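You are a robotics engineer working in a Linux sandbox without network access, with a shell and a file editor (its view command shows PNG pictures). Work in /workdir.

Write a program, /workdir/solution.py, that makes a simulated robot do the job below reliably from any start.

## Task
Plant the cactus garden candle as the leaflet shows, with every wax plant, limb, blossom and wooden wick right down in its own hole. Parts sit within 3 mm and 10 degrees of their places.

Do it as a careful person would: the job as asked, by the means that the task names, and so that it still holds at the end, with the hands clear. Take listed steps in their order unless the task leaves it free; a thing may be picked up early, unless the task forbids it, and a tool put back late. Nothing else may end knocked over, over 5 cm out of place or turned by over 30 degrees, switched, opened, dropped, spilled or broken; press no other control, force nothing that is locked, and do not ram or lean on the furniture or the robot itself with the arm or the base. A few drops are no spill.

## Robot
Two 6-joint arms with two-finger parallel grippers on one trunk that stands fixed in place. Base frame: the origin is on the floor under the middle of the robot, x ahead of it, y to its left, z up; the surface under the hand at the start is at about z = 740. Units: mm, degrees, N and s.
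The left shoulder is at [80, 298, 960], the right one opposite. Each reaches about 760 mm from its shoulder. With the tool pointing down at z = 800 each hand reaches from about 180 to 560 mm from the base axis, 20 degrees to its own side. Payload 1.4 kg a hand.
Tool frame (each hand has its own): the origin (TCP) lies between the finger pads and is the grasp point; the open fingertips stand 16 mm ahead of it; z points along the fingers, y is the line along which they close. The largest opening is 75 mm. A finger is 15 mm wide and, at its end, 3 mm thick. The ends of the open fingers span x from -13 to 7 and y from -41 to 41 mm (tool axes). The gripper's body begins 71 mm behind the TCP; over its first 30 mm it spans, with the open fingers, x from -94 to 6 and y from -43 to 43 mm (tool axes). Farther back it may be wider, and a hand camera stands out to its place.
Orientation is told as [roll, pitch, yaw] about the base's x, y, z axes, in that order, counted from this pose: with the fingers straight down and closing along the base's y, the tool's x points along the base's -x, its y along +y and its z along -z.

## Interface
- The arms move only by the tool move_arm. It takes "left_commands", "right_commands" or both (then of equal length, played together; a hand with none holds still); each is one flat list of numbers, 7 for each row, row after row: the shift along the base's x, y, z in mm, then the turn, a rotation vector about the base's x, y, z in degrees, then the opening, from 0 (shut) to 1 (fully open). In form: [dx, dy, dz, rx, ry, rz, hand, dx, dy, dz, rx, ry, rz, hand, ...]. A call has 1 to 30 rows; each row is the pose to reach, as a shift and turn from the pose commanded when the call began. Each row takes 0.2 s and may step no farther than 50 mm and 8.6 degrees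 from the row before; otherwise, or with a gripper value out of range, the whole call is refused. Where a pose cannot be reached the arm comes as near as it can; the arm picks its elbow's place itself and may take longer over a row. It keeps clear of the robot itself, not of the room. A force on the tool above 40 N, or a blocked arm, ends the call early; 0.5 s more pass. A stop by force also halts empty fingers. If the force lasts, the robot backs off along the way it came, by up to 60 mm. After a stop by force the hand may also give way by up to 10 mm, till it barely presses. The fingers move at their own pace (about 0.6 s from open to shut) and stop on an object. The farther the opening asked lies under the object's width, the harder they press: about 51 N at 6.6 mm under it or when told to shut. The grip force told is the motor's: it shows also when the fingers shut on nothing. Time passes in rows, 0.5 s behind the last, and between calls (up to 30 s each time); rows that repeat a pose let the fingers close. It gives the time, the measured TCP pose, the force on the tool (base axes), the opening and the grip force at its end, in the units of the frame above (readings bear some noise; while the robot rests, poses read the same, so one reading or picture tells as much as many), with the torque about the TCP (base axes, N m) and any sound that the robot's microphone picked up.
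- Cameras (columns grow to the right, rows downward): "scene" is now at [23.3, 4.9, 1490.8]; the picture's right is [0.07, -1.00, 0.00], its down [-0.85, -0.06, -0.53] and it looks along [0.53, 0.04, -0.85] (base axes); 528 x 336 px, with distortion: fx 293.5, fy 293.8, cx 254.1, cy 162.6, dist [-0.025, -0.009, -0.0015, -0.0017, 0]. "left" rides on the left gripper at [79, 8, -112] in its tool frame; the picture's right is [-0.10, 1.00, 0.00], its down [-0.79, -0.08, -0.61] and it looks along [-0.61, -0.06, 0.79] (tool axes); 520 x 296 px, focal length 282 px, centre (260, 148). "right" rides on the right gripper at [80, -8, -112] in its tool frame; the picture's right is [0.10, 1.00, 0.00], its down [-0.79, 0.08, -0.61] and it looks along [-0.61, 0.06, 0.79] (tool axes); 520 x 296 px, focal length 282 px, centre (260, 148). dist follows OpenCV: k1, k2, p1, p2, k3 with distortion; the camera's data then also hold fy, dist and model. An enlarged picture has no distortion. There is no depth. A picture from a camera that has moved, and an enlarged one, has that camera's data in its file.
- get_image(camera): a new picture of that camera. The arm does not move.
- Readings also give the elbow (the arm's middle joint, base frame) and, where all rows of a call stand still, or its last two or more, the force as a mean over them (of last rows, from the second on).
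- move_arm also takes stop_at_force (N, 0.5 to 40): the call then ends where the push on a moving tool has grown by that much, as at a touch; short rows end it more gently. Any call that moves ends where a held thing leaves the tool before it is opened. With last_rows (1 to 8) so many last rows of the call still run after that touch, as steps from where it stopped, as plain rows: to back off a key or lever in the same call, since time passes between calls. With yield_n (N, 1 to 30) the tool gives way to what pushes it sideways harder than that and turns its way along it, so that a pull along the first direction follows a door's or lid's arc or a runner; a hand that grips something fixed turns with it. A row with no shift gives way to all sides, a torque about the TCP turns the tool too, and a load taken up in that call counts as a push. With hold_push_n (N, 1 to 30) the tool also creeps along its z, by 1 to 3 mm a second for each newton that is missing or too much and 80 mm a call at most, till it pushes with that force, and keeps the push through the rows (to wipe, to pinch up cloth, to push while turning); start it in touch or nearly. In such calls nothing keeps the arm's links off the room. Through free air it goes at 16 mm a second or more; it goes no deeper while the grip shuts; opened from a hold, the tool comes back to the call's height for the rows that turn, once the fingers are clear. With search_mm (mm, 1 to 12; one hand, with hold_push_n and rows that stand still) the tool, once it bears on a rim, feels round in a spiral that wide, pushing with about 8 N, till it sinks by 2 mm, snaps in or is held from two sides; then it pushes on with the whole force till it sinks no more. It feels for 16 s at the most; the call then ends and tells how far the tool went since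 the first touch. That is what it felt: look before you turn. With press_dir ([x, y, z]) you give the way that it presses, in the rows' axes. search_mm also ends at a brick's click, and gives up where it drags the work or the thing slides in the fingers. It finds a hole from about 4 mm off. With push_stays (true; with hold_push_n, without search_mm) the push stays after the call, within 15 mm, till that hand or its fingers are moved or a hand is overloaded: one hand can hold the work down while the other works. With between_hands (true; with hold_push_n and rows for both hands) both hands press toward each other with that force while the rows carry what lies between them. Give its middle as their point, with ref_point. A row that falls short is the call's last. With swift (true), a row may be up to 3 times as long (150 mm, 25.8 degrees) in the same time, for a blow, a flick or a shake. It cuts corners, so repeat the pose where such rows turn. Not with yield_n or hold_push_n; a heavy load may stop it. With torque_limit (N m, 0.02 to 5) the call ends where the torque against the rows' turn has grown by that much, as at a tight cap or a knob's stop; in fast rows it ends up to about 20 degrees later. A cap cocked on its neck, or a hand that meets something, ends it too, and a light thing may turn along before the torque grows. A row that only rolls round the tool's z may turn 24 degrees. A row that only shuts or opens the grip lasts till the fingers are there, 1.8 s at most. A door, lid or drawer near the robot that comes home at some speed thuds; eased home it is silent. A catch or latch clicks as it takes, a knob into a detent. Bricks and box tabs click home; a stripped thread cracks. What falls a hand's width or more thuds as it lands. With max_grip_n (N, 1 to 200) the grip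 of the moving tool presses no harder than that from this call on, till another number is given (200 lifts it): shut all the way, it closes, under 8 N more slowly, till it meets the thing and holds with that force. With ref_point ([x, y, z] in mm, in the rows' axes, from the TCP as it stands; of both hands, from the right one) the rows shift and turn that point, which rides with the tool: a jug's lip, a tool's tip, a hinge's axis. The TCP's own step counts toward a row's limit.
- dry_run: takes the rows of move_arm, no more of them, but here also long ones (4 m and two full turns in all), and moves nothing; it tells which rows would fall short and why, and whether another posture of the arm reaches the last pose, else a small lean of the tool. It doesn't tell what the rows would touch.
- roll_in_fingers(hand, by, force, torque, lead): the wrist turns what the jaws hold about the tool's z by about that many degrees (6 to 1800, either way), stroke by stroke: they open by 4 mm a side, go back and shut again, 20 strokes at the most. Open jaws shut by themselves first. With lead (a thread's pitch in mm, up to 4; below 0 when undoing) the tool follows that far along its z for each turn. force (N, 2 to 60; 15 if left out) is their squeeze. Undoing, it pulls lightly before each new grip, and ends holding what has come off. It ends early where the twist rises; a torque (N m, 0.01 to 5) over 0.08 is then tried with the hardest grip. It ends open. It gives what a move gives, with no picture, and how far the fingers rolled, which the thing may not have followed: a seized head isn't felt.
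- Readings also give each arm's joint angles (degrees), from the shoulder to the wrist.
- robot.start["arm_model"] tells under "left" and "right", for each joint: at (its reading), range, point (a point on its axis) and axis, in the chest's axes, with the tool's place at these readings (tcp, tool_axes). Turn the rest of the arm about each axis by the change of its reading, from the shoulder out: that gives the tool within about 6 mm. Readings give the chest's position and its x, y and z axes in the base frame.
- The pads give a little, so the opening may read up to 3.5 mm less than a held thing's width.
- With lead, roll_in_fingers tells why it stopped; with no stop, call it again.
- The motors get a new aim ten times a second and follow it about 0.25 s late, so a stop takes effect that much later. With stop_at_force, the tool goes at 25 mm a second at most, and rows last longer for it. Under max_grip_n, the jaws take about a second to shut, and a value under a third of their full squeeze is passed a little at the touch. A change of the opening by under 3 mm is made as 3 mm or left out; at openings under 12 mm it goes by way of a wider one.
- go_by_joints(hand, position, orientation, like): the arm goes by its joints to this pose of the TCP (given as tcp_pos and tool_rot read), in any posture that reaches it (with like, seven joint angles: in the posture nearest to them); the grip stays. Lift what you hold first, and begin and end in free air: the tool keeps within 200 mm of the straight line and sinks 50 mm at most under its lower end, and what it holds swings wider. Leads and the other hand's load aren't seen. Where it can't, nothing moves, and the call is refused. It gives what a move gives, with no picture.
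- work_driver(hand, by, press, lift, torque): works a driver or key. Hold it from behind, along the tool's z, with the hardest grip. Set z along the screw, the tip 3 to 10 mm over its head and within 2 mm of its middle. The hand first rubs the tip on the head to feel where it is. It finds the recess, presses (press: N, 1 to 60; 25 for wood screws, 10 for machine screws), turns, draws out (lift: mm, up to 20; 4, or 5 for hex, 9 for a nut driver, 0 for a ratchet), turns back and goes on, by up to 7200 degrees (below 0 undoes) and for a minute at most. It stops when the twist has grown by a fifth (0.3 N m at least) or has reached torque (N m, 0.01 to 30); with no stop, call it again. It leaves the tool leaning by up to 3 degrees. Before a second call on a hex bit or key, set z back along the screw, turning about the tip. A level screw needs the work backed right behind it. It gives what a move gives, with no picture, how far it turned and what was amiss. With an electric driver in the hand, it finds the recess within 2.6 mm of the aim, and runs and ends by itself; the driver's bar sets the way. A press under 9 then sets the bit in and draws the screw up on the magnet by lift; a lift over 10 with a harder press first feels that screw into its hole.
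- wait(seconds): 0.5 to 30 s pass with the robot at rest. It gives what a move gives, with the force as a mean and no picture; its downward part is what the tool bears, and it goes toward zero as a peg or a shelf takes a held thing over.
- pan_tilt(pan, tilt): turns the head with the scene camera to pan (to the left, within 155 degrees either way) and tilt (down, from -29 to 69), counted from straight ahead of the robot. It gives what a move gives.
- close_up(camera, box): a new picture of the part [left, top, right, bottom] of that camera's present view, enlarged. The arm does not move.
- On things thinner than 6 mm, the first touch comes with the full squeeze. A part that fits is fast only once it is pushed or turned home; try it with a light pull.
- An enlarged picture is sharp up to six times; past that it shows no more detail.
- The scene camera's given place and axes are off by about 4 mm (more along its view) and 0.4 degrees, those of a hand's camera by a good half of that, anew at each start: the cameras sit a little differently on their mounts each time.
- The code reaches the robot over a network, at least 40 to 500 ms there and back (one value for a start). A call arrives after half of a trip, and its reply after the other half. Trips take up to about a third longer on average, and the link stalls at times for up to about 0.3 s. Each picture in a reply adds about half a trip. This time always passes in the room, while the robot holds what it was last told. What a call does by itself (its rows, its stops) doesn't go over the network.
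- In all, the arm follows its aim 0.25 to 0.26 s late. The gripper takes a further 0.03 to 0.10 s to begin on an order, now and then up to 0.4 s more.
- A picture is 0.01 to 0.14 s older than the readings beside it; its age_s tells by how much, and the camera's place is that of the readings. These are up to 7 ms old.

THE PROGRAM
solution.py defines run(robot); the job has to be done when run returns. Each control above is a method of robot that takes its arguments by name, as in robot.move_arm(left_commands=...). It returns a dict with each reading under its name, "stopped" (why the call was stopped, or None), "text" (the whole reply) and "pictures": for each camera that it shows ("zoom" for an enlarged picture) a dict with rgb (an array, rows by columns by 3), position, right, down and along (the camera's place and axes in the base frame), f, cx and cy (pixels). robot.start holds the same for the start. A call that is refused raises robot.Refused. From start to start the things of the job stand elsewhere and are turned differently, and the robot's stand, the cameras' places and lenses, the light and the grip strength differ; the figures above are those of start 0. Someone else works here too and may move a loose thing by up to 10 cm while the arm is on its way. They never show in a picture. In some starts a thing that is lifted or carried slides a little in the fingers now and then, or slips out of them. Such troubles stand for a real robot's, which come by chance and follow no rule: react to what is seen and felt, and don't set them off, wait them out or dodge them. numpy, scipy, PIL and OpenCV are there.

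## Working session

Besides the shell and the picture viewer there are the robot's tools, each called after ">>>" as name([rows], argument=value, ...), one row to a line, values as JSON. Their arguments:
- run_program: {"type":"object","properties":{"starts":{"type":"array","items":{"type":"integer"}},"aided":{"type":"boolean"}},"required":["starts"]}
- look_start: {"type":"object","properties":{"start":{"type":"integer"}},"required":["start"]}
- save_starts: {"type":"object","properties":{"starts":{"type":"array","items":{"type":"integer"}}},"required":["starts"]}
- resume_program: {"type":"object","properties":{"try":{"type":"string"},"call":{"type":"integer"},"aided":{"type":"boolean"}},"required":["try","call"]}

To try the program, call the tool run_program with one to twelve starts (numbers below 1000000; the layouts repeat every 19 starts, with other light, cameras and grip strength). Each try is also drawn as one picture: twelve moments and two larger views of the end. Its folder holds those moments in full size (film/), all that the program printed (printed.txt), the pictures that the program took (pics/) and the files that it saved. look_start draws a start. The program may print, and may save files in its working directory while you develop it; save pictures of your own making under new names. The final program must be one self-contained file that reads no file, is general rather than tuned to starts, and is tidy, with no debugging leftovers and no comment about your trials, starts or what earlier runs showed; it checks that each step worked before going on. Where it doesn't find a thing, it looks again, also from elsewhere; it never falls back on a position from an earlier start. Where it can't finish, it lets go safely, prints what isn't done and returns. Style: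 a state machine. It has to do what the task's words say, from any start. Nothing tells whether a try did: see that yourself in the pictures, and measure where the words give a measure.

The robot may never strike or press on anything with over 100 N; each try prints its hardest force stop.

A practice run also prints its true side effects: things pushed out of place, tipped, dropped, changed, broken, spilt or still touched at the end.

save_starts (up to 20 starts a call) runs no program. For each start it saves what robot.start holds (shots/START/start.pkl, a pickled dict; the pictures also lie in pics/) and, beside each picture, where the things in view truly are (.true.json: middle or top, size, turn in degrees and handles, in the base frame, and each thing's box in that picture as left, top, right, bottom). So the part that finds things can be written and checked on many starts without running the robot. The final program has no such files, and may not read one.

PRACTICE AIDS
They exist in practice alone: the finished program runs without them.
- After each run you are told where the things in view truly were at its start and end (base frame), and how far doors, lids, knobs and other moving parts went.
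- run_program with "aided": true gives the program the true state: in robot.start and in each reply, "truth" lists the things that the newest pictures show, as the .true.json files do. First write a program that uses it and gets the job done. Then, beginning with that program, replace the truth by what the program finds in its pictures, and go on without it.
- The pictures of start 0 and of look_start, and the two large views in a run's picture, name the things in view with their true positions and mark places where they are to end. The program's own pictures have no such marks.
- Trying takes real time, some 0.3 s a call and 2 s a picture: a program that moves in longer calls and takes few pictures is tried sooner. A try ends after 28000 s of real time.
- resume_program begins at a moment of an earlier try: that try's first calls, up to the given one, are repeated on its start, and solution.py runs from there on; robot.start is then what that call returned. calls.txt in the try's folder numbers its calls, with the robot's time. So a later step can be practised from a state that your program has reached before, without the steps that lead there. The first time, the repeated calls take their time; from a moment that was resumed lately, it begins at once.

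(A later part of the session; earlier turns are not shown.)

```bash
cd /workdir; cat src/80_job.py
```

```text
GRIP_FORCE = 20.0
ATTEMPTS, PATIENCE = 9, 60


def peg_length(part):
    return -SOLIDS[part.kind][0].corners[:, 2].min()


class Job:
    """The state machine. Each state is a method that gives the next one.

    A part goes pick, check_hold, plan_on, (hand_over,) line_up, insert, release; set_down ends a hold that
    leads nowhere. take_stock and choose come between the parts, and recover follows on every Trouble.
    """

    def __init__(self, robot):
        self.room, self.goals = Room(robot), leaflet_goals()
        self.goal, self.part, self.way, self.grasp = None, None, None, None
        self.ready, self.inspected = False, False
        self.plans, self.misses, self.troubles = 0, 0, 0

    def run(self):
        state = self.get_ready
        while state and self.troubles < PATIENCE + 4:
            try:
                state = state()
            except (Trouble, self.room.link.robot.Refused, ValueError, cv2.error) as trouble:
                print(f"{self.part or 'Getting ready'}: {trouble}")
                self.troubles += 1 if self.ready else PATIENCE // 4
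                state = self.recover
        for goal in self.goals:
            if not goal.part:
                print(f"Not done: the {goal.name} is not planted.")

    # -- states
    def get_ready(self):
        for hand in self.room.hands:
            hand.grip(FULL_OPENING)
            hand.travel([PARKING[hand.name]])
        self.room.find_board()
        for hand in self.room.hands:
            self.room.calibrate(hand)
            self.room.go(hand, PARKING[hand.name])
        self.ready = True
        return self.take_stock

    def take_stock(self):
        self.room.park()
        self.room.audit()
        self.room.survey()
        for goal in self.goals:
            if goal.part and not goal.holds(goal.part.pose, 6, 20):
                goal.part = None
            if not goal.part:
                goal.part = next((part for part in self.candidates(goal) if goal.holds(part.pose, 2, 7)), None)
        return self.choose

    def choose(self):
        waiting = [goal for goal in self.goals if not goal.part and goal.ready() and goal.failures < ATTEMPTS]
        if self.troubles >= PATIENCE or self.inspected and not waiting:
            return None
        if not waiting:
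            return self.inspect
        self.goal = min(waiting, key=lambda goal: (goal.step, goal.failures // 3))
        for plan in (Planner.from_rest, Planner.rescue):
            ways = [(plan(self.planner(part)), part) for part in self.candidates(self.goal)]
            self.way, self.part = min(ways, key=lambda entry: entry[0].cost, default=(Way(), None))
            if self.way.hand:
                return self.pick
        self.goal.failures += 3
        for part in self.candidates(self.goal):
            part.doubtful = True
        return self.take_stock

    def pick(self):
        self.plans, self.misses, self.inspected = 0, 0, False
        self.seize(self.way.hand, self.way.grasp, self.way.width)
        self.way.hand.withdraw(self.room.terrain())
        return self.check_hold

    def check_hold(self):
        hand = self.holder()
        if not any(self.refit_held(self.room.observe(self.part.points(), self.part, movers), shift, turn)
                   for movers, shift, turn in (([], 3, 7), ([hand.other], 5, 20))):
            raise Trouble("it is not seen in the fingers")
        return self.plan_on

    def plan_on(self):
        self.plans += 1
        self.way = self.planner(self.part).from_hand(self.holder(), self.grasp) if self.plans < 8 else Way()
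        if not self.way.hand:
            self.goal.failures += 1
            return self.set_down
        return self.hand_over if self.way.target is None else self.line_up

    def hand_over(self):
        giver = self.holder()
        self.room.go(giver, self.way.meeting)
        self.seize(giver.other, self.way.next_grasp, self.way.next_width)
        self.let_go(giver)
        return self.check_hold

    def line_up(self):
        hand, planned = self.holder(), self.holder().hold
        self.room.go(hand, hand.solve(self.tool_over(LIFT))[0])
        hand.creep(self.tool_over(peg_length(self.part) + 9), 6 * UP, fresh=True)
        views = []
        for _ in range(4):
            views += self.look_at_seat([hand.other], views)
            self.find_seat(views)
            if sum(view.hand is hand.other and view.slack < 1 for view in views) > 1:
                break
        if not self.refit_held(views, 3, 7, pegs=True):
            raise Trouble("it is not seen over its hole")
        if same_place(self.part.kind, hand.hold, planned, 6, 8):
            return self.insert
        hand.withdraw(self.room.terrain())
        return self.plan_on

    def insert(self):
        hand, seat = self.holder(), self.way.target
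        for _ in range(3):
            if np.linalg.norm(hand.creep(self.tool_over(peg_length(self.part) + 4), 6 * UP)[:2]) < 0.9:
                break
        hand.creep_on(self.tool_over(0))
        for force, sway in ((1.5, 0), (2.5, 3), (4, 4.5), (5, 6)):
            hand.press(self.tool_over(0), seat[:3, 3], force, sway)
            if self.part.pose[2, 3] < seat[2, 3] + 1.5:
                break
        hand.press(self.tool_over(max(self.part.pose[2, 3] - seat[2, 3], 0)), seat[:3, 3], 0.5)
        seen = any(self.refit_held(self.look_at_seat(movers), 2, 5) for movers in ([], [hand.other]))
        if not seen or self.part.pose[2, 3] > seat[2, 3] + 4 or not same_place(self.part.kind, self.part.pose, seat, 7, 15):
            raise Trouble("it has not gone into its hole")
        return self.release

    def release(self):
        self.let_go(self.holder())
        if not self.room.sits(self.part, self.way.target):
            raise Trouble("it is not seen to sit in its hole")
        if self.goal.holds(self.part.pose, 3, 10):
            self.goal.part = self.part
            print(f"{self.part}: planted")
        else:
            self.goal.failures += 0.5
        return self.take_stock

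    def set_down(self):
        hand = self.holder()
        self.way = self.planner(self.part).laying(hand)
        self.room.go(hand, hand.solve(self.tool_over(LIFT))[0])
        hand.creep(self.tool_over(6), 6 * UP, fresh=True)
        hand.creep_on(self.tool_over(-1))
        self.let_go(hand)
        self.part.doubtful = True
        return self.take_stock

    def inspect(self):
        self.inspected = True
        self.room.observe(np.array([0, 0, WAX + 20]) + CROSS * [50, 110, 20], None, self.room.hands, 30)
        for goal in self.goals:
            if goal.part and not self.room.sits(goal.part, goal.part.pose):
                goal.part, goal.failures = None, goal.failures + 1
        return self.take_stock

    def recover(self):
        if not self.ready:
            return self.get_ready if self.troubles < PATIENCE else None
        if self.goal:
            self.goal.failures += 1
        self.misses += 1
        self.room.link.call("wait", seconds=1.0)
        for hand in self.room.hands:
            if hand.part and (hand.other.part or hand.read("finger_gap") < hand.width / 2 - 1.5):
                hand.lose()
        for hand in sorted(self.room.hands, key=lambda hand: hand.part is not None):
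            if hand.room(hand.joints()[None], self.room.terrain())[0] < 2:
                hand.withdraw(self.room.terrain()) if hand.part else self.let_go(hand)
        if not self.holder():
            return self.take_stock
        return self.check_hold if self.misses < 3 and self.troubles < PATIENCE else self.set_down

    # -- what the states share
    def holder(self):
        return next((hand for hand in self.room.hands if hand.part), None)

    def candidates(self, goal):
        return [part for part in self.room.lying() if str(part) == goal.name and all(other.part is not part for other in self.goals)]

    def planner(self, part):
        return Planner(self.room, part, self.goal.poses(part.kind), int(self.goal.failures))

    def tool_over(self, height):
        return shifted(self.way.target, height * UP) @ inverse(self.holder().hold)

    def look_at_seat(self, movers, before=()):
        points = np.vstack([self.part.points(), apply(self.way.target, np.repeat(CROSS * [25, 25, 0], 4, axis=0))])
        peg = apply(self.part.pose, [(0, 0, -depth) for depth in (3, 5, 7, 9)])
        mouth = apply(self.way.target, 4 * CROSS[[0, 1, 3, 4]] + UP)
        return self.room.observe(points, self.part, movers, 18, np.vstack([peg, mouth]), before)

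    def find_seat(self, views):
        """Mends the views by the hole, or the views and the seat by the part that it is on."""
        X = self.way.target[:3, 3]
        if not self.goal.carrier or not self.goal.holds(self.way.target, 3, 10):
            for view in views:
                if view.slack > 0.7:
                    miss = find_hole(view, PEGS[self.part.kind], self.way.target, self.part.body())
                    if miss is not None:
                        view.mend(miss, 0.4)
        else:
            carrier = self.goal.carrier.part
            before = carrier.pose
            if not self.room.refit(carrier, views, 0.3, np.array([1, 1, 2]), about=frame(p=before[:3, 3])):
                raise Trouble(f"the {carrier} is not seen")
            self.way.target = shifted(self.way.target, apply(carrier.pose @ inverse(before), X) - X)

    def refit_held(self, views, shift, turn, pegs=False):
        hand = self.holder()
        about = frame(hand.tool()[:3, :3], apply(hand.tool(), [0, 0, 8]))
        slack = min([view.slack for view in views if view.hand is hand], default=2.0)
        return self.room.refit(self.part, views, np.array([shift, slack + 0.5, shift]), np.array([0.6, 1, 0.6]) * turn,
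                               2 * shift, about, pegs)

    def seize(self, hand, grasp, width):
        """Closes a hand on the part, unless that is not seen where it was thought to be."""
        room, part, before = self.room, self.part, self.part.pose
        hand.grip(opened(width, TAKING))
        room.go(hand, hand.solve(backed(part.pose @ grasp, STANDOFF))[0])
        tool = part.pose @ grasp
        start = -10 * tool[:3, 2]
        hand.creep(backed(tool, STANDOFF - 10), start, fresh=True)
        views = room.observe(part.points(), part)
        found = self.refit_held(views, 2, 5) if hand.other.part else room.refit(part, views, np.array([1.5, 1.5, 0.8]), 4)
        if not found or not same_place(part.kind, part.pose, before, 7, 12):
            hand.glide(start)
            part.doubtful = not hand.other.part
            raise Trouble("it is not seen before the fingers")
        tool = frame(tool[:3, :3], (part.pose @ grasp)[:3, 3])
        for _ in range(3):
            if np.linalg.norm(hand.creep(tool, start)) < 1.5:
                break
        hand.grip(0, max_grip_n=GRIP_FORCE)
        hand.width = width
        if not 0.6 * width - 2 < hand.read("finger_gap") < width + 5:
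            self.let_go(hand)
            part.doubtful = not hand.other.part
            raise Trouble("the fingers have not closed on it")
        self.grasp = inverse(part.pose) @ tool
        hand.part, hand.hold = part, inverse(self.grasp)
        hand.carry()

    def let_go(self, hand):
        """Opens a hand as far as there is room, and draws it back along its fingers."""
        openings = np.maximum(opened(hand.width, np.array([LEAVING, 5.5, 8, 11, 15])), hand.opening)
        clear = hand.room(np.array([hand.joints()] * len(openings)), self.room.terrain(), 0, openings) > 0
        hand.part = None
        hand.grip(openings[max(np.argmin(np.append(clear, False)) - 1, 0)])
        hand.glide(-STANDOFF * hand.tool()[:3, 2])


def run(robot):
    Job(robot).run()
```

```bash
cd /workdir; cat src/60_room.py src/75_goals.py
```

```text
# ----------------------------------------------------------------- the room
KIT = [("large barrel", "green"), ("trunk", "green"), ("large pad", "lime"), ("small barrel", "teal"),
       ("wick", "brown"), ("wick", "brown"), ("leafy rosette", "purple"), ("plump rosette", "green"),
       ("rose", "red"), ("plump rosette", "blue"), ("pale rosette", "white"), ("blossom", "pink"),
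       ("blossom", "yellow"), ("blossom", "orange"), ("arm", "green"), ("arm", "green"),
       ("small pad", "lime"), ("small pad", "lime")]
PARKING = {name: np.array([25.0 * side, -45, 120, 70, 0, 0]) for name, side in SIDE.items()}
PEDESTAL = [block((-300, 158), (-480, 480), (0, 895)), block((-300, 80), (-90, 90), (0, 1600))]
LOOSE_HEIGHT = block((-280, 260), (-WALLS, WALLS), (TABLE, 850))


class Part:
    def __init__(self, kind, colour):
        self.kind, self.colour = kind, colour
        self.pose, self.merit, self.views, self.doubtful = None, 0.0, [], False

    def __str__(self):
        return f"{self.colour} {self.kind}"

    def body(self):
        return [(solid, self.pose) for solid in SOLIDS[self.kind]]

    def points(self):
        return apply(self.pose, PART_CLOUDS[self.kind].points)

    def middle(self):
        return apply(self.pose, MIDDLES[self.kind])


class Room:
    """The robot, the parts, and the ways to see where they are."""

    def __init__(self, robot):
        self.link = Link(robot)
        self.head = Head(self.link)
        self.hands = left, right = [Hand(self.link, name) for name in SIDE]
        left.other, right.other = right, left
        self.parts = [Part(*entry) for entry in KIT]
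        self.leaflet, self.wary, self.terrains = [], True, {}

    def lying(self):
        """The parts that have a known place and are in no hand."""
        return [part for part in self.parts if part.pose is not None and all(hand.part is not part for hand in self.hands)]

    def robot(self):
        return [piece for hand in self.hands for piece in hand.body()]

    def terrain(self, without=None):
        """All that is in the way. While the robot is wary, parts may stand anywhere."""
        parts = [part for part in self.lying() if part is not without]
        body = self.leaflet + [(solid, self.link.base) for solid in PEDESTAL] + [(LOOSE_HEIGHT, np.eye(4))] * self.wary
        key = (len(body), *(part.pose.tobytes() for part in parts))
        if key not in self.terrains:
            heights = raise_ground(GROUND, [piece for part in parts for piece in part.body()])
            self.terrains = dict(list(self.terrains.items())[-1:]) | {key: Terrain(heights, body)}
        return self.terrains[key]

    def go(self, hand, q):
        """Moves an arm clear of all else; the other arm makes way if it has to."""
        for makes_way in (False, True):
            if makes_way and not hand.other.part:
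                hand.other.reach(PARKING[hand.other.name], self.terrain())
            if hand.reach(q, self.terrain()):
                return
        raise Trouble(f"the {hand.name} arm has no clear way")

    def park(self):
        for hand in sorted(self.hands, key=lambda hand: -hand.tool()[2, 3]):
            self.go(hand, PARKING[hand.name])
            hand.grip(FULL_OPENING)

    def find_board(self):
        """Finds the board and the leaflet with the scene camera."""
        for pan, tilt, zoom in ((0, 52, 2.6), (0, 52, 2.0), (4, 48, 2.3), (-4, 56, 3.0)):
            self.link.base = np.eye(4)
            self.head.turn(pan, tilt)
            view = self.head.look(np.array([560, -20, WAX]), zoom)
            board = find_trough(view.ground(dark_spots(view.rgb, 11)[:, :2], WAX))
            if board is None:
                continue
            self.link.base = inverse(board)
            views = [self.head.look(np.array([-50, y, STAND_TOP]), 4, learn=True) for y in (0, -260, 260)]
            self.head.wide.cast = colour_cast(views)
            leaflet = find_leaflet(self.head.look(np.array([200, 0, 860]), 2.2))
            if leaflet is not None:
                self.leaflet = [(solid, leaflet) for solid in LEAFLET]
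                return
        raise Trouble("the trough and its leaflet are not in sight")

    def calibrate(self, hand):
        """Shows the holes to a hand's camera from postures that differ as much as can be."""
        side, terrain = SIDE[hand.name], self.terrain()
        q, cameras = map(np.concatenate, zip(*(hand.lookouts(np.array([-30, side * y, WAX]), (230, 300))
                                               for y in (0, 120, 240))))
        marks = hand.marks_in_view(cameras)
        good = np.flatnonzero((marks > 6) & (hand.frames(q)[-1][:, 2, 3] > 885))
        good = good[hand.room(q[good], terrain, least=5) == TIERS]
        q, cameras, marks = q[good], cameras[good], marks[good]
        steepest = (marks - 25 * cameras[:, 2, 2] - np.abs(q[:, 4:]).sum(1) / 10).argmax()
        chosen, fingers = [steepest], []
        for _ in range(9):
            chosen.append((cdist(q * [2, 1, 1, 1, 1, 0.6], q[chosen] * [2, 1, 1, 1, 1, 0.6]).min(1) + marks).argmax())
        while chosen:
            if not hand.reach(q[chosen.pop(0)], terrain):
                continue
            chosen.sort(key=lambda k: np.abs(q[k] - hand.aim).max())
            hand.look()
            if len(fingers) < 4:
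                fingers.append(hand.zoom(hand.tool()[:3, 3], 32))
                if len(fingers) == 4:
                    hand.find_fingers(fingers)
        if len(hand.calibration.sightings) < 6:
            raise Trouble(f"the {hand.name} camera does not find the holes")
        hand.cast = colour_cast([sighting[1] for sighting in hand.calibration.sightings])

    def visible(self, points, eye, body, without=None):
        return 1 - hidden(points, eye, self.terrain(without).heights, body + self.leaflet).mean()

    def face(self, hand, points, eyes, slope, part):
        """Brings a free hand's camera to where it sees the points well, and otherwise than other eyes do."""
        X = points.mean(0)
        q, cameras = hand.lookouts(X, (210, 270, 350, 470))
        q, cameras = np.vstack([hand.aim, q]), np.concatenate([[hand.cameras(hand.aim)], cameras])
        ways, distances = unit(cameras[:, :3, 3] - X), np.linalg.norm(cameras[:, :3, 3] - X, axis=1)
        slopes = np.degrees(np.arcsin(ways[:, 2])).clip(1)
        worth = (0.25 * np.minimum(hand.marks_in_view(cameras), 4) - (np.log(slopes / slope) / 0.33) ** 2
                 - distances / 170 - np.linalg.norm((q - hand.aim) * LEVERS, axis=1) / 700)
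        for eye in eyes:
            worth -= 4 * (ways @ unit(eye - X)) ** 4
        worth[0] += 0.7 if in_sight(cameras[0], X, 0.72) and distances[0] > 190 else -100
        other, found = hand.other.body() + (part.body()[1:] if part else []), []
        for batch in np.array_split(np.argsort(-worth)[:1500], 15):
            for k in batch[hand.room(q[batch], self.terrain(), least=5) >= 3][:25]:
                own = gripper(hand.name, cameras[k] @ inverse(hand.mount), hand.opening)[:6]
                found.append((worth[k] - 7 * (1 - self.visible(points, cameras[k, :3, 3], own + other, part)), k))
            if found and max(found)[0] > worth[batch].min(initial=np.inf):
                break
        for _, k in sorted(found, reverse=True)[:4]:
            if hand.reach(q[k], self.terrain()):
                break

    def observe(self, points, part=None, movers=(), slope=42, focus=None, before=()):
        """Enlarged views of some points from the cameras that see them.

        The movers first find new sides from which they see the points, or at least a focus among them.
        """
        points = points[::1 + len(points) // 40]
        X = points.mean(0)
        radius = np.linalg.norm(points - X, axis=1).max() + 16
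        eyes = [hand.cameras(hand.aim)[:3, 3] for hand in self.hands if hand not in movers] + [view.eye for view in before]
        for hand in sorted(movers, key=lambda hand: -SIDE[hand.name] * X[1]):
            self.face(hand, points if focus is None else focus, eyes, slope, part)
            eyes.append(hand.cameras(hand.aim)[:3, 3])
        views = []
        for hand in movers if before else self.hands:
            if hand.wide is None and in_sight(hand.cameras(hand.aim), X, 0.95):
                hand.look()
            if (hand.wide and hand.wide.shows(X, 10)
                    and self.visible(points, hand.wide.eye, hand.in_view() + hand.other.body(), part) > 0.25):
                views.append(hand.zoom(X, radius))
        if all(view.hand for view in before) and self.visible(points, self.head.wide.eye, self.robot(), part) > 0.4:
            views.append(self.head.look(X, 6))
        for view in views:
            view.robot = self.robot()
        return views

    def sight(self, view, colour, X, part=None, leeway=0.15):
        """What a view tells of a part near X, apart from the robot and the other things."""
        inside, outside = segment(view, colour, view.scale(X), leeway)
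        dark = view.rgb.max(2) < min(0.5 * np.percentile(view.rgb.max(2), 97), 110)
        robot = silhouette(view, view.robot, 2) | silhouette(view, view.robot, 9) & dark
        leaflet = silhouette(view, self.leaflet, 3)
        others = [other for other in self.parts if other is not part and other.pose is not None]

        def covers(test, grow):
            return silhouette(view, [piece for other in others if test(other) for piece in other.body()], grow)

        def behind(other):
            return np.linalg.norm(other.middle() - view.eye) > np.linalg.norm(X - view.eye) + 8

        like, ahead = covers(lambda other: alike(colour, other.colour), 1.8), covers(lambda other: other.colour == "white", 1.8)
        if self.leaflet and (apply(inverse(self.leaflet[0][1]), np.array([X, view.eye]))[:, 2] * [-1, 1] > 0).all():
            ahead |= leaflet
        if colour == "white":
            inside &= ~robot
        elif part and part.pose is not None:
            foreign = (off_colour(view.chroma, colour) > view.nearest + 0.3) & (view.rgb.max(2) > 28) & ~inside
            outside |= foreign & covers(behind, 1) & ~covers(lambda other: not behind(other), 2) & ~like
        return Sight(view, inside & ~like & ~ahead, outside & ~robot & ~ahead, leaflet | morph(like, cv2.MORPH_DILATE, 2))

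    def refit(self, part, views, shift, turn, reach=5, about=None, pegs=False):
        """Fits a part near its known pose, and mends the places of the views and their hands by what the fit shows."""
        sights = [self.sight(view, part.colour, part.middle(), part) for view in views]
        for k, view in enumerate(views):
            if part.colour == "white" and abs(unit(view.eye - part.middle()) @ part.pose[:3, 2]) < 0.4 and view.hand and view.hand.part is not part:
                sights[k] = Sight(view, *np.zeros((2, *view.size[::-1]), bool))
            sights[k].peg = find_peg(view, part.kind, part.pose) if pegs else None
        if part.colour == "white" and all(sight.peg is None for sight in sights):
            turn = turn / 4
        fit = fit_part(part.kind, sights, part.pose, shift, turn, reach, about) if views else None
        if not fit or fit.agree < 0.04 + 2.5 * fit.clash + 0.5 * fit.spill:
            return False
        for view, miss, slack in zip(views, fit.shifts, fit.slacks):
            view.mend(miss, slack)
        part.pose = fit.pose
        for hand in self.hands:
            if hand.part is part:
                hand.hold = inverse(hand.tool()) @ fit.pose
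        return True

    def sits(self, part, seat):
        """Whether a part is seen to sit in a seat. If not, its place is in doubt."""
        for movers in ([], self.hands):
            part.pose = seat
            seen = self.refit(part, self.observe(part.points(), part, movers, 30), np.array([0.4, 0.4, 2]), 2, 4, frame(p=seat[:3, 3]))
            part.pose, part.doubtful = seat, not (seen and same_place(part.kind, part.pose, seat, 2.5, 8))
            if not part.doubtful:
                break
        return not part.doubtful

    def missing(self, colour=None):
        return [part for part in self.parts if part.pose is None and colour in (None, part.colour)]

    def tiles(self, places, zoom):
        views, robot = [self.head.look(np.array([x, y, STAND_TOP]), zoom) for x, y in places], self.robot()
        for view in views:
            view.robot = robot
        return views

    def sweep(self, slope):
        """Wide views of the whole table from the hands' cameras."""
        views = []
        for y in (420, 220, 20, -20, -220, -420):
            hand = self.hands[y < 0]
            for x in (-160, 110):
                self.face(hand, np.array([x, y, WAX + 5]) + 30 * CROSS * [1, 1, 0], [], slope, None)
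                hand.look()
                hand.wide.robot = self.robot()
                views.append(hand.wide)
            if y in (20, -420):
                self.go(hand, PARKING[hand.name])
        return views

    def patches(self, view, colour):
        """Areas, places and radii of the patches of a colour on the table that no known thing accounts for."""
        scale = view.scale(view.ground(view.size / 2, STAND_TOP))
        known = [piece for part in self.parts if part.pose is not None for piece in part.body()]
        mask = segment(view, colour, scale, 0)[0] & ~silhouette(view, self.leaflet + view.robot + known, 3)
        mask = morph(mask, cv2.MORPH_OPEN, (8 if colour == "white" else 1.5) * scale)
        _, _, stats, centres = cv2.connectedComponentsWithStats(mask.astype(np.uint8))
        high, low = (view.ground(centres[1:], z + 12) for z in (WAX, BOARD))
        X = np.where(ground_at(high)[:, None] >= WAX, high, low)
        sizes = stats[1:] / view.scale(X)[:, None]
        areas, radii = sizes[:, 4] / view.scale(X), sizes[:, 2:4].max(1) / 2
        good = (areas > 30) & (radii < 110) & (np.abs(X[:, :2] - [-10, 0]) < [265, WALLS - 10]).all(1)
        return list(zip(areas[good], X[good], radii[good].clip(18)))

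    def search(self, part, views, X, radius):
        """The best fit of a part within a radius of X, or None."""
        sights, near = [self.sight(view, part.colour, X, part) for view in views], turned((-radius, radius), (radius, radius))
        blobs = [sight.inside & silhouette(sight.view, [(near, frame(p=X))]) & ~silhouette(sight.view, self.leaflet, 3)
                 for sight in sights]
        areas = np.array([blob.sum() / view.scale(X) ** 2 for blob, view in zip(blobs, views)])
        starts = [pose for k in np.argsort(-areas)[:2] if areas[k] > 0.02 * SIZES[part.kind] ** 2
                  for pose in guesses(part.kind, sights[k], blobs[k], X[2] - 30, 3 if SYMMETRY[part.kind] > 1 else 6)]
        return search_part(part.kind, sights, starts) if starts else None

    def identify(self, colour, X, radius):
        """Looks closely at a patch of colour and takes it for the missing part that suits it best, if one does."""
        views, parts = [], {str(part): part for part in self.missing() if alike(part.colour, colour)}.values()
        for slope in (42, 65):
            views += self.observe(X + radius * CROSS * [1, 1, 0.4], None, self.hands, slope, before=views)
            fits = [(part, self.search(part, views, X, radius + 6)) for part in parts] if views else []
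            fits = [(part, fit) for part, fit in fits if fit and fit.merit > (0.22 if part.colour == colour else 0.7)]
            part, fit = max(fits, key=lambda entry: (entry[1].merit - 0.15) * SIZES[entry[0].kind], default=(None, None))
            if len(views) > 1 and (fit.merit > 0.7 if fit else len(views) > 2):
                break
        if fit:
            part.pose, part.merit, part.views, part.doubtful = fit.pose, fit.merit, views, False
        return bool(fit)

    def pursue(self, colour, views):
        """Follows up the patches of a colour in some views until no part of that colour is missing."""
        vain = []
        while self.missing(colour) and len(vain) < 4:
            leads = [patch for view in views for patch in self.patches(view, colour)]
            leads = [lead[1:] for lead in sorted(leads, key=lambda lead: -lead[0])]
            if colour == "brown":
                leads = [(apply(seat, 10 * UP), 20) for seat in SEATS["wick"][2:] if self.vacant(seat[:3, 3])] + leads
            leads = [(X, radius) for X, radius in leads if all(np.linalg.norm(X - seen) > 20 for seen in vain)]
            if not leads:
                return
            if not self.identify(colour, *leads[0]):
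                vain.append(leads[0][0])

    def survey(self):
        """Finds the parts whose places are not known: with the scene camera first, then with the hands' cameras."""
        for part in [part for part in self.lying() if part.doubtful]:
            X, part.pose, self.wary = part.middle(), None, True
            self.identify(part.colour, X, SIZES[part.kind] / 2)
        sought = self.missing()
        for slope in (None, 75, 45):
            if self.missing():
                self.park()
                self.wary = True
                views = self.sweep(slope) if slope else self.tiles([(x, y) for x in (-150, 110) for y in (465, 155, -155, -465)], 3.6)
                for colour in ("green", "teal", "lime", "purple", "red", "blue", "pink", "yellow", "orange", "white", "brown"):
                    self.pursue(colour, views)
        self.wary = False
        for part in sorted(sought, key=lambda part: -part.merit):
            if part.pose is not None and part.merit < 0.75:
                fit = self.search(part, part.views, part.middle(), SIZES[part.kind] / 2)
                if fit and fit.merit > part.merit:
                    part.pose, part.merit = fit.pose, fit.merit
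            part.views = []
        self.link.free = np.array([self.vacant(mark) for mark in MARKS])

    def vacant(self, hole):
        return all(np.linalg.norm(part.pose[:3, 3] - hole) > 6 for part in self.lying())

    def fits(self, part, seat):
        """Whether a part can be lowered into a seat without meeting another."""
        points = PART_CLOUDS[part.kind].points
        X = apply(shifted(seat, 3 * UP), points[points[:, 2] >= 0])
        return self.terrain(part).room(X[None], np.array(0))[0] > 0

    def audit(self):
        """Forgets the places of the parts that the scene camera shows to be elsewhere."""
        for view in self.tiles([(-60, y) for y in (340, 0, -340)], 2.8):
            for part in self.lying():
                if part.colour not in ("white", "brown") and view.shows(part.middle(), 25):
                    core = morph(silhouette(view, part.body()), cv2.MORPH_ERODE, 2)
                    sight = self.sight(view, part.colour, part.middle(), part)
                    if (core & sight.outside).sum() > 0.45 * core.sum() and not hidden(part.middle()[None], view.eye)[0]:
                        part.pose = None


# ------------------------------------------------------------------ the job
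@dataclass(eq=False)
class Goal:
    """A hole that the leaflet shows a part in: in the trough, or on the part of another goal."""
    step: int
    name: str
    place: np.ndarray
    carrier: object = None
    part: Part = None
    failures: float = 0

    def ready(self):
        return not self.carrier or self.carrier.part is not None and self.carrier.part.pose is not None

    def poses(self, kind):
        """The pose that the leaflet shows and, at a cost, one that looks the same."""
        pose = self.carrier.part.pose @ self.place if self.carrier else self.place
        return [(pose, 0.0)] + [(pose @ SPINS[2][1], 25.0)] * (SYMMETRY[kind] == 2)

    def holds(self, pose, distance, degrees):
        kind = self.name.split(" ", 1)[1]
        return pose is not None and self.ready() and same_place(kind, pose, self.poses(kind)[0][0], distance, degrees)


def leaflet_goals():
    def in_trough(step, name, hole):
        return Goal(step, name, frame(axis_turn(2, -90), (*TROUGH_HOLES[hole][:2], WAX)))

    def on(carrier, name, x, z, yaw=0):
        return Goal(4, name, frame(axis_turn(2, yaw), (x, 0, z)), carrier)

    barrel, trunk, pad, left_wick, right_wick, small = first = [in_trough(2, name, hole) for name, hole in (
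        ("green large barrel", "large barrel"), ("green trunk", "trunk"), ("lime large pad", "large pad"),
        ("brown wick", "left wick"), ("brown wick", "right wick"), ("teal small barrel", "small barrel"))]
    rosettes = [in_trough(3, f"{colour} {kind}", colour + " rosette") for kind, colour in KIT if "rose" in kind]
    return first + rosettes + [on(trunk, "green arm", -32, 41), on(trunk, "green arm", 32, 53),
                               on(pad, "lime small pad", -12.5, 53, 180), on(pad, "lime small pad", 12.5, 53),
                               on(trunk, "yellow blossom", 0, 87), on(barrel, "pink blossom", 0, 38),
                               on(small, "orange blossom", 0, 28)]
```

```bash
cd /workdir; cat src/65_grasps.py src/70_plan.py src/20_board.py src/26_gripper.py
```

```text
# ------------------------------------------------------------------- grasps
def pinch(z, width, flaw=0.0, yaw=90, tilt=0, x=0.0):
    """A place on a part where the fingers can close: its middle, its line, its width, and what speaks against it."""
    return np.array([x, 0, z]), (axis_turn(2, yaw) @ axis_turn(1, tilt))[:, 0], width, flaw


PEG_PINCH = pinch(-4.5, 6, 1.5)
PINCHES = {
    "large barrel": [pinch(15.5, 49.5, abs(tilt) / 15, tilt=tilt) for tilt in (0, -20, 20, -40, 40)] + [PEG_PINCH],
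    "small barrel": [pinch(11.5, 37.2, abs(tilt) / 15, tilt=tilt) for tilt in (0, -20, 20, -40, 40)] + [PEG_PINCH],
    "trunk": ([pinch(z, 25.4, abs(z - 45) / 30, yaw) for z in (7, 12, 28, 42, 51, 56, 63, 71) for yaw in range(0, 180, 30)]
              + [pinch(z, 53.2, 0.8, 0, x=x) for x, z in ((-14, 21), (14, 49))]
              + [pinch(z, 17, 2, yaw, x=x) for x, z in ((-32, 34), (32, 46)) for yaw in range(0, 180, 45)]),
    "large pad": [pinch(z, 14) for z in (18, 31, 44)] + [pinch(z, 48, 0.6, 0) for z in (30, 42)],
    "small pad": ([pinch(z, 10.4, abs(z - 17) / 12, x=0.31 * z) for z in (10, 17, 25)]
                  + [pinch(z, 24, 0.8, 0, 15, 0.31 * z) for z in (15, 20)]),
    "wick": [pinch(z, width, flaw, yaw) for z in (6, 12, 18) for width, flaw, yaw in ((2, 0, 90), (12, 0.8, 0))],
    "arm": [pinch(z, 17, abs(z - 14) / 15) for z in (6, 13, 19)] + [PEG_PINCH],
    "blossom": [pinch(4.5, 22.5), PEG_PINCH],
    "leafy rosette": [pinch(7.5, 31), PEG_PINCH],
    "pale rosette": [pinch(7.5, 31), PEG_PINCH],
    "plump rosette": [pinch(6.5, 31), PEG_PINCH],
    "rose": [pinch(9.5, 31), PEG_PINCH],
}
# Where a pinch may lie on the finger pads, as x and z of the tool, and what speaks against it.
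BITES = [(-1, 7, 0.0), (0, 10, 0.4), (1.5, 11.5, 1.1), (2.5, 12.5, 2.2)]
TAKING, LEAVING, LEAST_OPENING = 7.0, 3.5, 13.0
CRAMP = np.array([np.inf, 2.5, 1.2, 0.5, 0.0])


def opened(width, more):
    return np.clip(width + more, LEAST_OPENING, FULL_OPENING)


def backed(tools, distance):
    return shifted(tools, -distance * tools[..., :3, 2])


def spins_of(kind):
    return SPINS[36 if SYMMETRY[kind] == 36 else 1]


class Grasps:
    """Frames of the tool in a part's frame, each with the width between the fingers and a cost."""

    def __init__(self, tools, widths, costs):
        self.tools, self.widths, self.costs = np.array(tools), np.array(widths, float), np.array(costs, float)

    def __len__(self):
        return len(self.costs)

    def dearer(self, more):
        """Those that are still possible with some more cost."""
        costs = self.costs + more
        return Grasps(*(values[np.isfinite(costs)] for values in (self.tools, self.widths, costs)))


def fitting(kind, grasps):
    """The grasps in which the gripper keeps clear of the part itself, also on its way in."""
    clear, body = np.ones(len(grasps), bool), [(solid, np.eye(4)) for solid in SOLIDS[kind]]
    for more, distance in ((3, 0), (TAKING, 8), (TAKING, 16), (TAKING, 26)):
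        for rows in np.array_split(np.flatnonzero(clear), len(clear) // 500 + 1):
            points, _ = gripper_points("left", grasps.widths[rows] + more)
            clear[rows] = room_from(apply(backed(grasps.tools[rows], distance), points), 0, body) > 0
    return grasps.dearer(np.where(clear, 0, np.inf))


@cache
def grasps_of(kind):
    """All usual grasps of a kind of part, apart from the turns of a round one about its axis."""
    found = []
    for middle, line, width, flaw in PINCHES[kind]:
        for y in (line,) if SYMMETRY[kind] == 36 else (line, -line):
            z = unit(y * y[2] - UP)
            turns = np.column_stack([np.cross(y, z), y, z]) @ axis_turn(1, np.arange(0, 360, 7.5))
            found += [(frame(R, middle - R @ [x, 0, depth]), width, flaw + risk)
                      for R in turns for x, depth, risk in BITES[:2 if SIZES[kind] > 70 else None]]
    return fitting(kind, Grasps(*zip(*found)))


def odd_grasps(kind, pose, chance, count=60000):
    """Grasps at random near the pinches of a part at a pose: askew, off their middles, and out to the fingers' ends."""
    k = chance.integers(len(PINCHES[kind]), size=count)
    middles, lines, widths, flaws = (np.array(values)[k] for values in zip(*PINCHES[kind]))
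    heading, lean, roll, depth, off = chance.uniform((-90, 0, -130, 7, -3), (90, 75, 130, 14.5, 3), (count, 5)).T
    R = pose[:3, :3].T @ tool_turn(heading, lean, roll)
    cos = np.abs(np.einsum("ni,sij,nj->ns", R[..., 1], spins_of(kind)[:, :3, :3], lines, optimize=True)).max(1)
    skew = np.degrees(np.arccos(cos.clip(0, 1)))
    tools = frame(R, middles + np.outer(off, UP) - R[..., 0] * (depth[:, None] / 2 - 4.5) - R[..., 2] * depth[:, None])
    return Grasps(tools, widths, flaws).dearer(np.where(skew < 25, skew / 8 + np.abs(off) / 2 + (depth / 3.5 - 2) ** 2, np.inf))


# ----------------------------------------------------------------- planning
BY_SEAT, BY_HANDOVER = 3.5, 4.5


def strain(q, margin):
    """The cost of postures that come near the ends of the joints."""
    bend = np.abs(q[..., 4])
    return np.where((margin > 3) & (bend < 78), (14 - margin).clip(0) / 5 + (bend - 55).clip(0) / 15, np.inf)


@dataclass(eq=False)
class Way:
    """How a part gets on from a grasp: into a hole, or at the joints `meeting` into a grasp of the other hand."""
    cost: float = np.inf
    hand: Hand = None
    grasp: np.ndarray = None
    width: float = 0.0
    target: np.ndarray = None
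    meeting: np.ndarray = None
    next_grasp: np.ndarray = None
    next_width: float = 0.0


class Planner:
    """Finds the cheapest way of one part to one of some poses, each of which has a cost of its own.

    After failures the costs of the grasps are shuffled, so that other ones get their turn.
    """

    def __init__(self, room, part, goals, failures):
        self.room, self.part, self.goals = room, part, goals
        self.terrain, self.spins, grasps = room.terrain(part), spins_of(part.kind), grasps_of(part.kind)
        self.chance = np.random.default_rng(failures)
        self.grasps = grasps.dearer(min(1.5 * failures, 6) * self.chance.random(len(grasps)) ** 0.5)

    def access(self, hand, pose, grasps, more):
        """The cost of each grasp on the part at a pose, with the way in and out, and the part's best spin for it."""
        poses = pose @ self.spins
        tools, openings = poses @ grasps.tools[:, None], opened(grasps.widths, more)
        costs = strain(*hand.solve(tools))
        g, s = np.nonzero(np.isfinite(costs))
        for rows in np.array_split(np.arange(len(g)), len(g) // 1500 + 1):
            points, needs = gripper_points(hand.name, openings[g[rows]])
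            costs[g[rows], s[rows]] += CRAMP[self.terrain.room(apply(tools[g[rows], s[rows]], points), needs)]
        costs += 0.004 * np.abs(hand.solve(tools)[0][..., 4:]).sum(-1)
        costs[np.argsort(np.argsort(costs, axis=1), axis=1) > 2] = np.inf
        for distance, rise in ((STANDOFF, 0), (0, LIFT), (0, 0), (14, 0), (0, 12)):
            g, s = np.nonzero(np.isfinite(costs))
            q, margin = hand.solve(shifted(backed(tools[g, s], distance), rise * UP))
            tiers = hand.room(q, self.terrain, 0, openings[g], [])
            costs[g, s] += 0.15 * (strain(q, margin) + CRAMP[tiers])
        return costs.min(1), poses[costs.argmin(1)]

    def placing(self, hand, grasps, targets):
        """The cost of putting the part down from each grasp, and the pose to put it in."""
        best, poses = np.full(len(grasps), np.inf), np.zeros((len(grasps), 4, 4))
        for target, extra in targets:
            costs, spun = self.access(hand, shifted(target, 1.5 * UP), grasps, LEAVING)
            better = costs + extra < best
            best[better], poses[better] = costs[better] + extra, shifted(spun[better], -1.5 * UP)
        return best, poses

    def picking(self, hand, pose, grasps):
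        """The grasps that can take the part from a pose, turned as they have to be."""
        costs, spun = self.access(hand, pose, grasps, TAKING)
        return Grasps(inverse(pose) @ spun @ grasps.tools, grasps.widths, grasps.costs).dearer(costs)

    def finishing(self, hand, targets):
        return self.grasps.dearer(self.placing(hand, self.grasps, targets)[0])

    def stopovers(self):
        """Seats from which the part can be taken to its goal, with the cost of that."""
        last = {hand: self.finishing(hand, self.goals) for hand in self.room.hands}
        barred = [goal for goal, _ in self.goals] + [self.part.pose] * (self.part in self.room.lying())
        seats = [seat for seat in SEATS[self.part.kind] if seat[2, 3] < WAX and self.room.fits(self.part, seat)
                 and not any(same_place(self.part.kind, seat, pose, 6, 30) for pose in barred)]
        seats.sort(key=lambda seat: max(apart(seat, self.room.link.base @ hand.root)[0] for hand in last))
        costs = [min(self.picking(hand, seat, grasps).costs.min(initial=np.inf) for hand, grasps in last.items())
                 for seat in seats[:6]]
        return [(seat, cost + BY_SEAT) for seat, cost in zip(seats, costs) if cost < np.inf]

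    def direct(self, hand, held, targets):
        costs, poses = self.placing(hand, held, targets)
        if not np.isfinite(costs).any():
            return Way()
        k = (costs + held.costs).argmin()
        return Way(costs[k] + held.costs[k], hand, held.tools[k], held.widths[k], poses[k])

    def pairs(self, giver, held, taken):
        """Pairs of grasps that leave each other room, cheapest first: their cost, their numbers, and the second one as spun."""
        chance = np.random.default_rng(0)
        i, j = (np.argsort(grasps.costs + chance.random(len(grasps)))[:600] for grasps in (held, taken))
        axes = self.spins[:, :3, :3] @ taken.tools[j, None, :3, 2:3]
        cos = np.einsum("ia,jsa->ijs", held.tools[i, :3, 2], axes[..., 0])
        rank = (held.costs[i, None, None] + taken.costs[j, None] + 3 * chance.random(cos.shape, np.float32)
                + np.where(cos < 0.55, 2 * cos.clip(0), np.inf))
        a, b, s = np.unravel_index(np.argsort(rank, axis=None)[:min(6000, np.isfinite(rank).sum())], rank.shape)
        i, j, spun = i[a], j[b], self.spins[s] @ taken.tools[j[b]]
        tiers = np.full(len(i), TIERS)
        for one, two in ((0, TAKING), (TAKING, 0)):
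            sides = [(giver.name, held.tools[i], held.widths[i] + one), (giver.other.name, spun, taken.widths[j] + two)]
            for (name, tools, openings), (other, frames, gap) in (sides, sides[::-1]):
                for rows in np.array_split(np.flatnonzero(tiers), 6):
                    points, needs = gripper_points(name, openings[rows])
                    X = apply(inverse(frames[rows]) @ tools[rows], points)
                    tiers[rows] = np.minimum(tiers[rows], room_from_gripper(X, np.maximum(needs, 2), other, gap[rows]))
        costs = held.costs[i] + taken.costs[j] + 1.3 * CRAMP[tiers]
        return [(costs[k], i[k], j[k], spun[k]) for k in np.argsort(costs) if tiers[k]]

    def postures(self, hand):
        """Joints and tool frames with which a hand can offer a part in front of the trough."""
        turns = tool_turn(*(grid.ravel() for grid in np.meshgrid(
            np.arange(-150, 151, 15), np.arange(5, 111, 13), np.arange(-180, 180, 20))))
        places = apply(self.room.link.base, [(x, y, z) for x, z in ((370, 910), (430, 850), (470, 900)) for y in (-70, 0, 70)])
        tools = frame(turns[:, None], places).reshape(-1, 4, 4)
        q, margin = hand.solve(tools)
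        costs = np.where(margin > 8, strain(q, margin) + fall_risk(tools[:, :3, 3]) / 25, np.inf)
        good = np.isfinite(costs)
        costs = costs[good] - 0.2 * np.minimum(hand.marks_in_view(tools[good] @ hand.mount), 3)
        return q[good], tools[good], costs

    def meeting(self, giver, postures, grasp, width, next_grasp, next_width):
        """The cost and the giver's joints of the best posture for a handover."""
        q, tools, costs = postures
        taker, poses = giver.other, tools @ inverse(grasp)
        (at, margin), (before, spare) = (taker.solve(backed(poses @ next_grasp, distance)) for distance in (0, STANDOFF))
        away, rest = giver.solve(backed(tools, STANDOFF))
        costs = costs + strain(at, margin - 4) + 0.3 * strain(before, spare - 2) + 0.3 * strain(away, rest)
        best = np.argsort(costs)[:min(120, np.isfinite(costs).sum())]
        for hand, joints, gap in ((giver, q, width), (taker, at, next_width), (taker, before, next_width), (giver, away, width)):
            best = best[hand.room(joints[best], self.terrain, 5, opened(gap, TAKING), []) > 1]
        best = best[self.terrain.room(apply(poses[best], PART_CLOUDS[self.part.kind].points), 5) > 2]
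        costs[best] -= 0.3 * np.minimum(taker.marks_in_view(taker.cameras(before[best])), 3)
        for k in best[np.argsort(costs[best])][:8]:
            if all(hand.room(joints[k:k + 1], self.terrain, 5, gap, list(zip(LINKS, hand.other.frames(others[k]))))[0] > 1
                   for hand, joints, others, gap in ((taker, at, q, next_width), (giver, q, at, width))):
                return costs[k] + 1.5, q[k]
        return np.inf, None

    def handovers(self, giver, held, taken, count):
        """The cheapest ways to pass the part from some grasps of a hand to some of the other one."""
        if not len(held) or not len(taken):
            return []
        ways, postures, tried = [], self.postures(giver), []
        for cost, i, j, spun in self.pairs(giver, held, taken):
            offset = inverse(held.tools[i]) @ spun
            key = np.r_[offset[:3, :3].ravel(), held.tools[i, 2, :3] * (count > 10)]
            if tried and np.linalg.norm(tried - key, axis=1).min() < 0.25:
                continue
            tried.append(key)
            more, q = self.meeting(giver, postures, held.tools[i], held.widths[i], spun, taken.widths[j])
            if q is not None:
                ways.append(Way(cost + more + BY_HANDOVER, giver, held.tools[i], held.widths[i], None, q, spun, taken.widths[j]))
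            if len(ways) == count or len(tried) == 150:
                break
        return ways

    def best(self, sources):
        """The cheapest way from some grasps of each hand, trying the roundabout ones only if they can pay."""
        def cheapest(ways):
            return min(ways, key=lambda way: way.cost, default=Way())

        sources = {hand: held for hand, held in sources.items() if len(held)}
        least = min((held.costs.min() for held in sources.values()), default=np.inf)
        way, targets = cheapest(self.direct(hand, held, self.goals) for hand, held in sources.items()), self.goals
        if way.cost > least + BY_SEAT + 2:
            targets = self.goals + self.stopovers()
            way = cheapest([way] + [self.direct(hand, held, targets[len(self.goals):]) for hand, held in sources.items()])
        if way.cost > least + BY_HANDOVER + 4:
            way = cheapest([way] + [found for hand, held in sources.items()
                                    for found in self.handovers(hand, held, self.finishing(hand.other, targets), 6)])
        if way.cost > least + 2 * BY_HANDOVER + 6:
            for hand, held in sources.items():
                back = self.handovers(hand.other, self.grasps, self.finishing(hand, targets), 40)
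                between = Grasps([w.grasp for w in back], [w.width for w in back], [w.cost for w in back])
                way = cheapest([way] + self.handovers(hand, held, between, 6))
        return way

    def from_rest(self):
        return self.best({hand: self.picking(hand, self.part.pose, self.grasps) for hand in self.room.hands})

    def from_hand(self, hand, planned):
        """The way on from the grasp as it is seen, or else as it was planned, if that is much the same."""
        near = same_place(self.part.kind, hand.hold, inverse(planned), 4, 8)
        grasps = Grasps([inverse(hand.hold), planned], [hand.width] * 2, [0, 3 if near else np.inf])
        return self.best({hand: grasps.dearer(0)})

    def rescue(self):
        """A way just to take a part that has no usual way, if need be with the fingers brushing the ground."""
        pose, best = self.part.pose, Way()
        for hand in 8 * self.room.hands:
            grasps = odd_grasps(self.part.kind, pose, self.chance)
            grasps = grasps.dearer(strain(*hand.solve(pose @ grasps.tools)))
            for distance, give in ((0, 4), (0, 2), (0, 0), (14, 2), (STANDOFF, 0)):
                q, margin = hand.solve(shifted(backed(pose @ grasps.tools, distance), give * UP))
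                tiers = np.concatenate([hand.room(q[rows], self.terrain, 0, opened(grasps.widths[rows], TAKING), [])
                                        for rows in np.array_split(np.arange(len(q)), len(q) // 1000 + 1)])
                cramp = CRAMP[tiers].clip(0, np.inf if distance or give == 4 else 4)
                grasps = grasps.dearer(np.where(margin > 0, cramp * (0.3 if distance else 1), np.inf))
            grasps = fitting(self.part.kind, grasps)
            if grasps.costs.min(initial=np.inf) < best.cost:
                k = grasps.costs.argmin()
                best = Way(grasps.costs[k], hand, grasps.tools[k], grasps.widths[k])
        return best

    def laying(self, hand):
        """The way to lay a held part down on a free spot in front of the trough, as low as it will lie."""
        R = tool_turn(*(grid.ravel() for grid in np.meshgrid(np.arange(-60, 61, 15), np.arange(0, 81, 10), np.arange(-110, 111, 20))))
        load = apply(hand.hold, PART_CLOUDS[self.part.kind].points) @ R.transpose(0, 2, 1)
        middles, gap = R @ apply(hand.hold, MIDDLES[self.part.kind]), opened(hand.width, LEAVING)
        lowest = np.minimum(load[..., 2].min(1), (R[:, 2] @ gripper_points(hand.name, gap)[0].T).min(1) - 4)
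        heights = middles[:, 2] - lowest
        ways = []
        for spot in [(x, y, BOARD) for x in (-150, -115) for y in range(-150, 151, 50)]:
            tools = frame(R, spot - np.c_[middles[:, :2], lowest])
            crowded = ground_at(spot + 15 * np.mgrid[-3:4, -3:4, :1].reshape(3, -1).T, self.terrain.heights) > BOARD
            costs = strain(*hand.solve(tools)) + heights / 3 + crowded.sum() + (lowest < load[..., 2].min(1) - 3) * 3
            best = np.argsort(costs)[:60]
            for way in (6 * UP, LIFT * UP, -STANDOFF * R[best, :, 2]):
                q, margin = hand.solve(shifted(tools[best], way))
                costs[best] += 0.3 * strain(q, margin) + CRAMP[hand.room(q, self.terrain, 0, gap, [])]
            k = best[costs[best].argmin()]
            ways.append(Way(costs[k], hand, target=tools[k] @ hand.hold))
        return min(ways, key=lambda way: way.cost)


# --------------------------------------------------------------- the board
# Places are told in the board's frame: x and y from the middle of the trough,
# x toward the leaflet, and z from the floor.
TABLE, BOARD, STAND_TOP, WAX, RIM = 740.0, 749.0, 763.0, 783.0, 785.0
CHAMFER = 0.8
ROUND, WIDE_SLOT, SHORT_SLOT, THIN_SLOT = (5.6, 5.6), (5.0, 12.0), (4.0, 8.0), (2.6, 12.6)
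TROUGH_HOLES = {
    "large barrel": (26, 98, ROUND), "trunk": (30, 5, WIDE_SLOT), "large pad": (30, -94, WIDE_SLOT),
    "left wick": (2, 55, THIN_SLOT), "right wick": (2, -48, THIN_SLOT),
    "purple rosette": (-34, 112, ROUND), "green rosette": (-34, 68, ROUND), "small barrel": (-32, 20, ROUND),
    "red rosette": (-34, -28, ROUND), "blue rosette": (-34, -71, ROUND), "white rosette": (-34, -114, ROUND)}
STANDS = np.array([(x, side * y, STAND_TOP) for x in (40, -55, -150) for y in (200, 275, 350) for side in (1, -1)])
SLOTTED_STANDS = {(40, 275): (WIDE_SLOT, 0), (40, -200): (WIDE_SLOT, 0), (-55, 200): (SHORT_SLOT, -90),
                  (-55, 275): (SHORT_SLOT, -90), (-150, -275): (THIN_SLOT, -90), (-150, -350): (THIN_SLOT, -90)}
ROUND_STANDS = np.array([stand for stand in STANDS if tuple(stand[:2]) not in SLOTTED_STANDS])
MARKS = np.vstack([[(x, y, WAX) for x, y, _ in TROUGH_HOLES.values()], ROUND_STANDS])
MARK_SIZES = np.array([size for _, _, size in TROUGH_HOLES.values()] + [ROUND] * len(ROUND_STANDS))
HOLES = ([((x, y, WAX), size, -90) for x, y, size in TROUGH_HOLES.values()]
         + [(stand, *SLOTTED_STANDS.get(tuple(stand[:2]), (ROUND, 0))) for stand in STANDS])


# ------------------------------------------------------ the robot's outline
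# A body is a list of solids with their frames.
def loft(*sections):
    """A solid through rectangles, each given as z, its two x and its two y."""
    return Solid([(x, y, z, 0.15) for z, xs, ys in sections for x in xs for y in ys])


def finger(side):
    """The pieces of one finger in the tool's frame, with the gripper shut."""
    rows = [(16, (-4, 5.5), (0, 2)), (14, (-6.5, 6.7), (0, 2.4)), (-10, (-28, 6.7), (0.6, 6.8)),
            (-35, (-52, 6.7), (2.5, 15)), (-58, (-92, 6.7), (4, 26)), (-71, (-92, 6.7), (4, 26))]
    rows = [(z, xs, side * np.array(ys)) for z, xs, ys in rows]
    return [loft(*rows[:3]), loft(*rows[2:4]), loft(*rows[3:])]


def housing(side):
    """The gripper's case, its motor, and the camera on its stalk."""
    camera = frame(axis_turn(1, -37.6) @ axis_turn(2, 6 * side), [79.5, 8 * side, -112])
    stalk = (8 * side - 6, 8 * side + 6)
    return [block((-94, 6), (-43, 43), (-101, -71)), loft((-100, (-80, -8), (-36, 36)), (-205, (-80, -8), (-36, 36))),
            Solid(apply(camera, block((-12, 12), (-12, 12), (-23, 1)).corners)), block((-10, 85), stalk, (-130, -105))]


FINGERS = {side: finger(side) for side in (1, -1)}
HOUSING = {hand: housing(side) for hand, side in SIDE.items()}
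LINKS = [block((-45, 45), (-42, 42), (-50, 305)),
         loft((-38, (-45, 275), (-35, 35)), (35, (-55, 275), (-35, 35)), (80, (-30, 70), (-40, 40))),
         block((-30, 108), (-34, 34), (-34, 86))]
SHOULDER = block((-58, 58), (-58, 58), (-80, 45))


def gripper(hand, tool, opening):
    return ([(solid, tool @ frame(p=[0, side * opening / 2, 0])) for side in FINGERS for solid in FINGERS[side]]
            + [(solid, tool) for solid in HOUSING[hand]])
```

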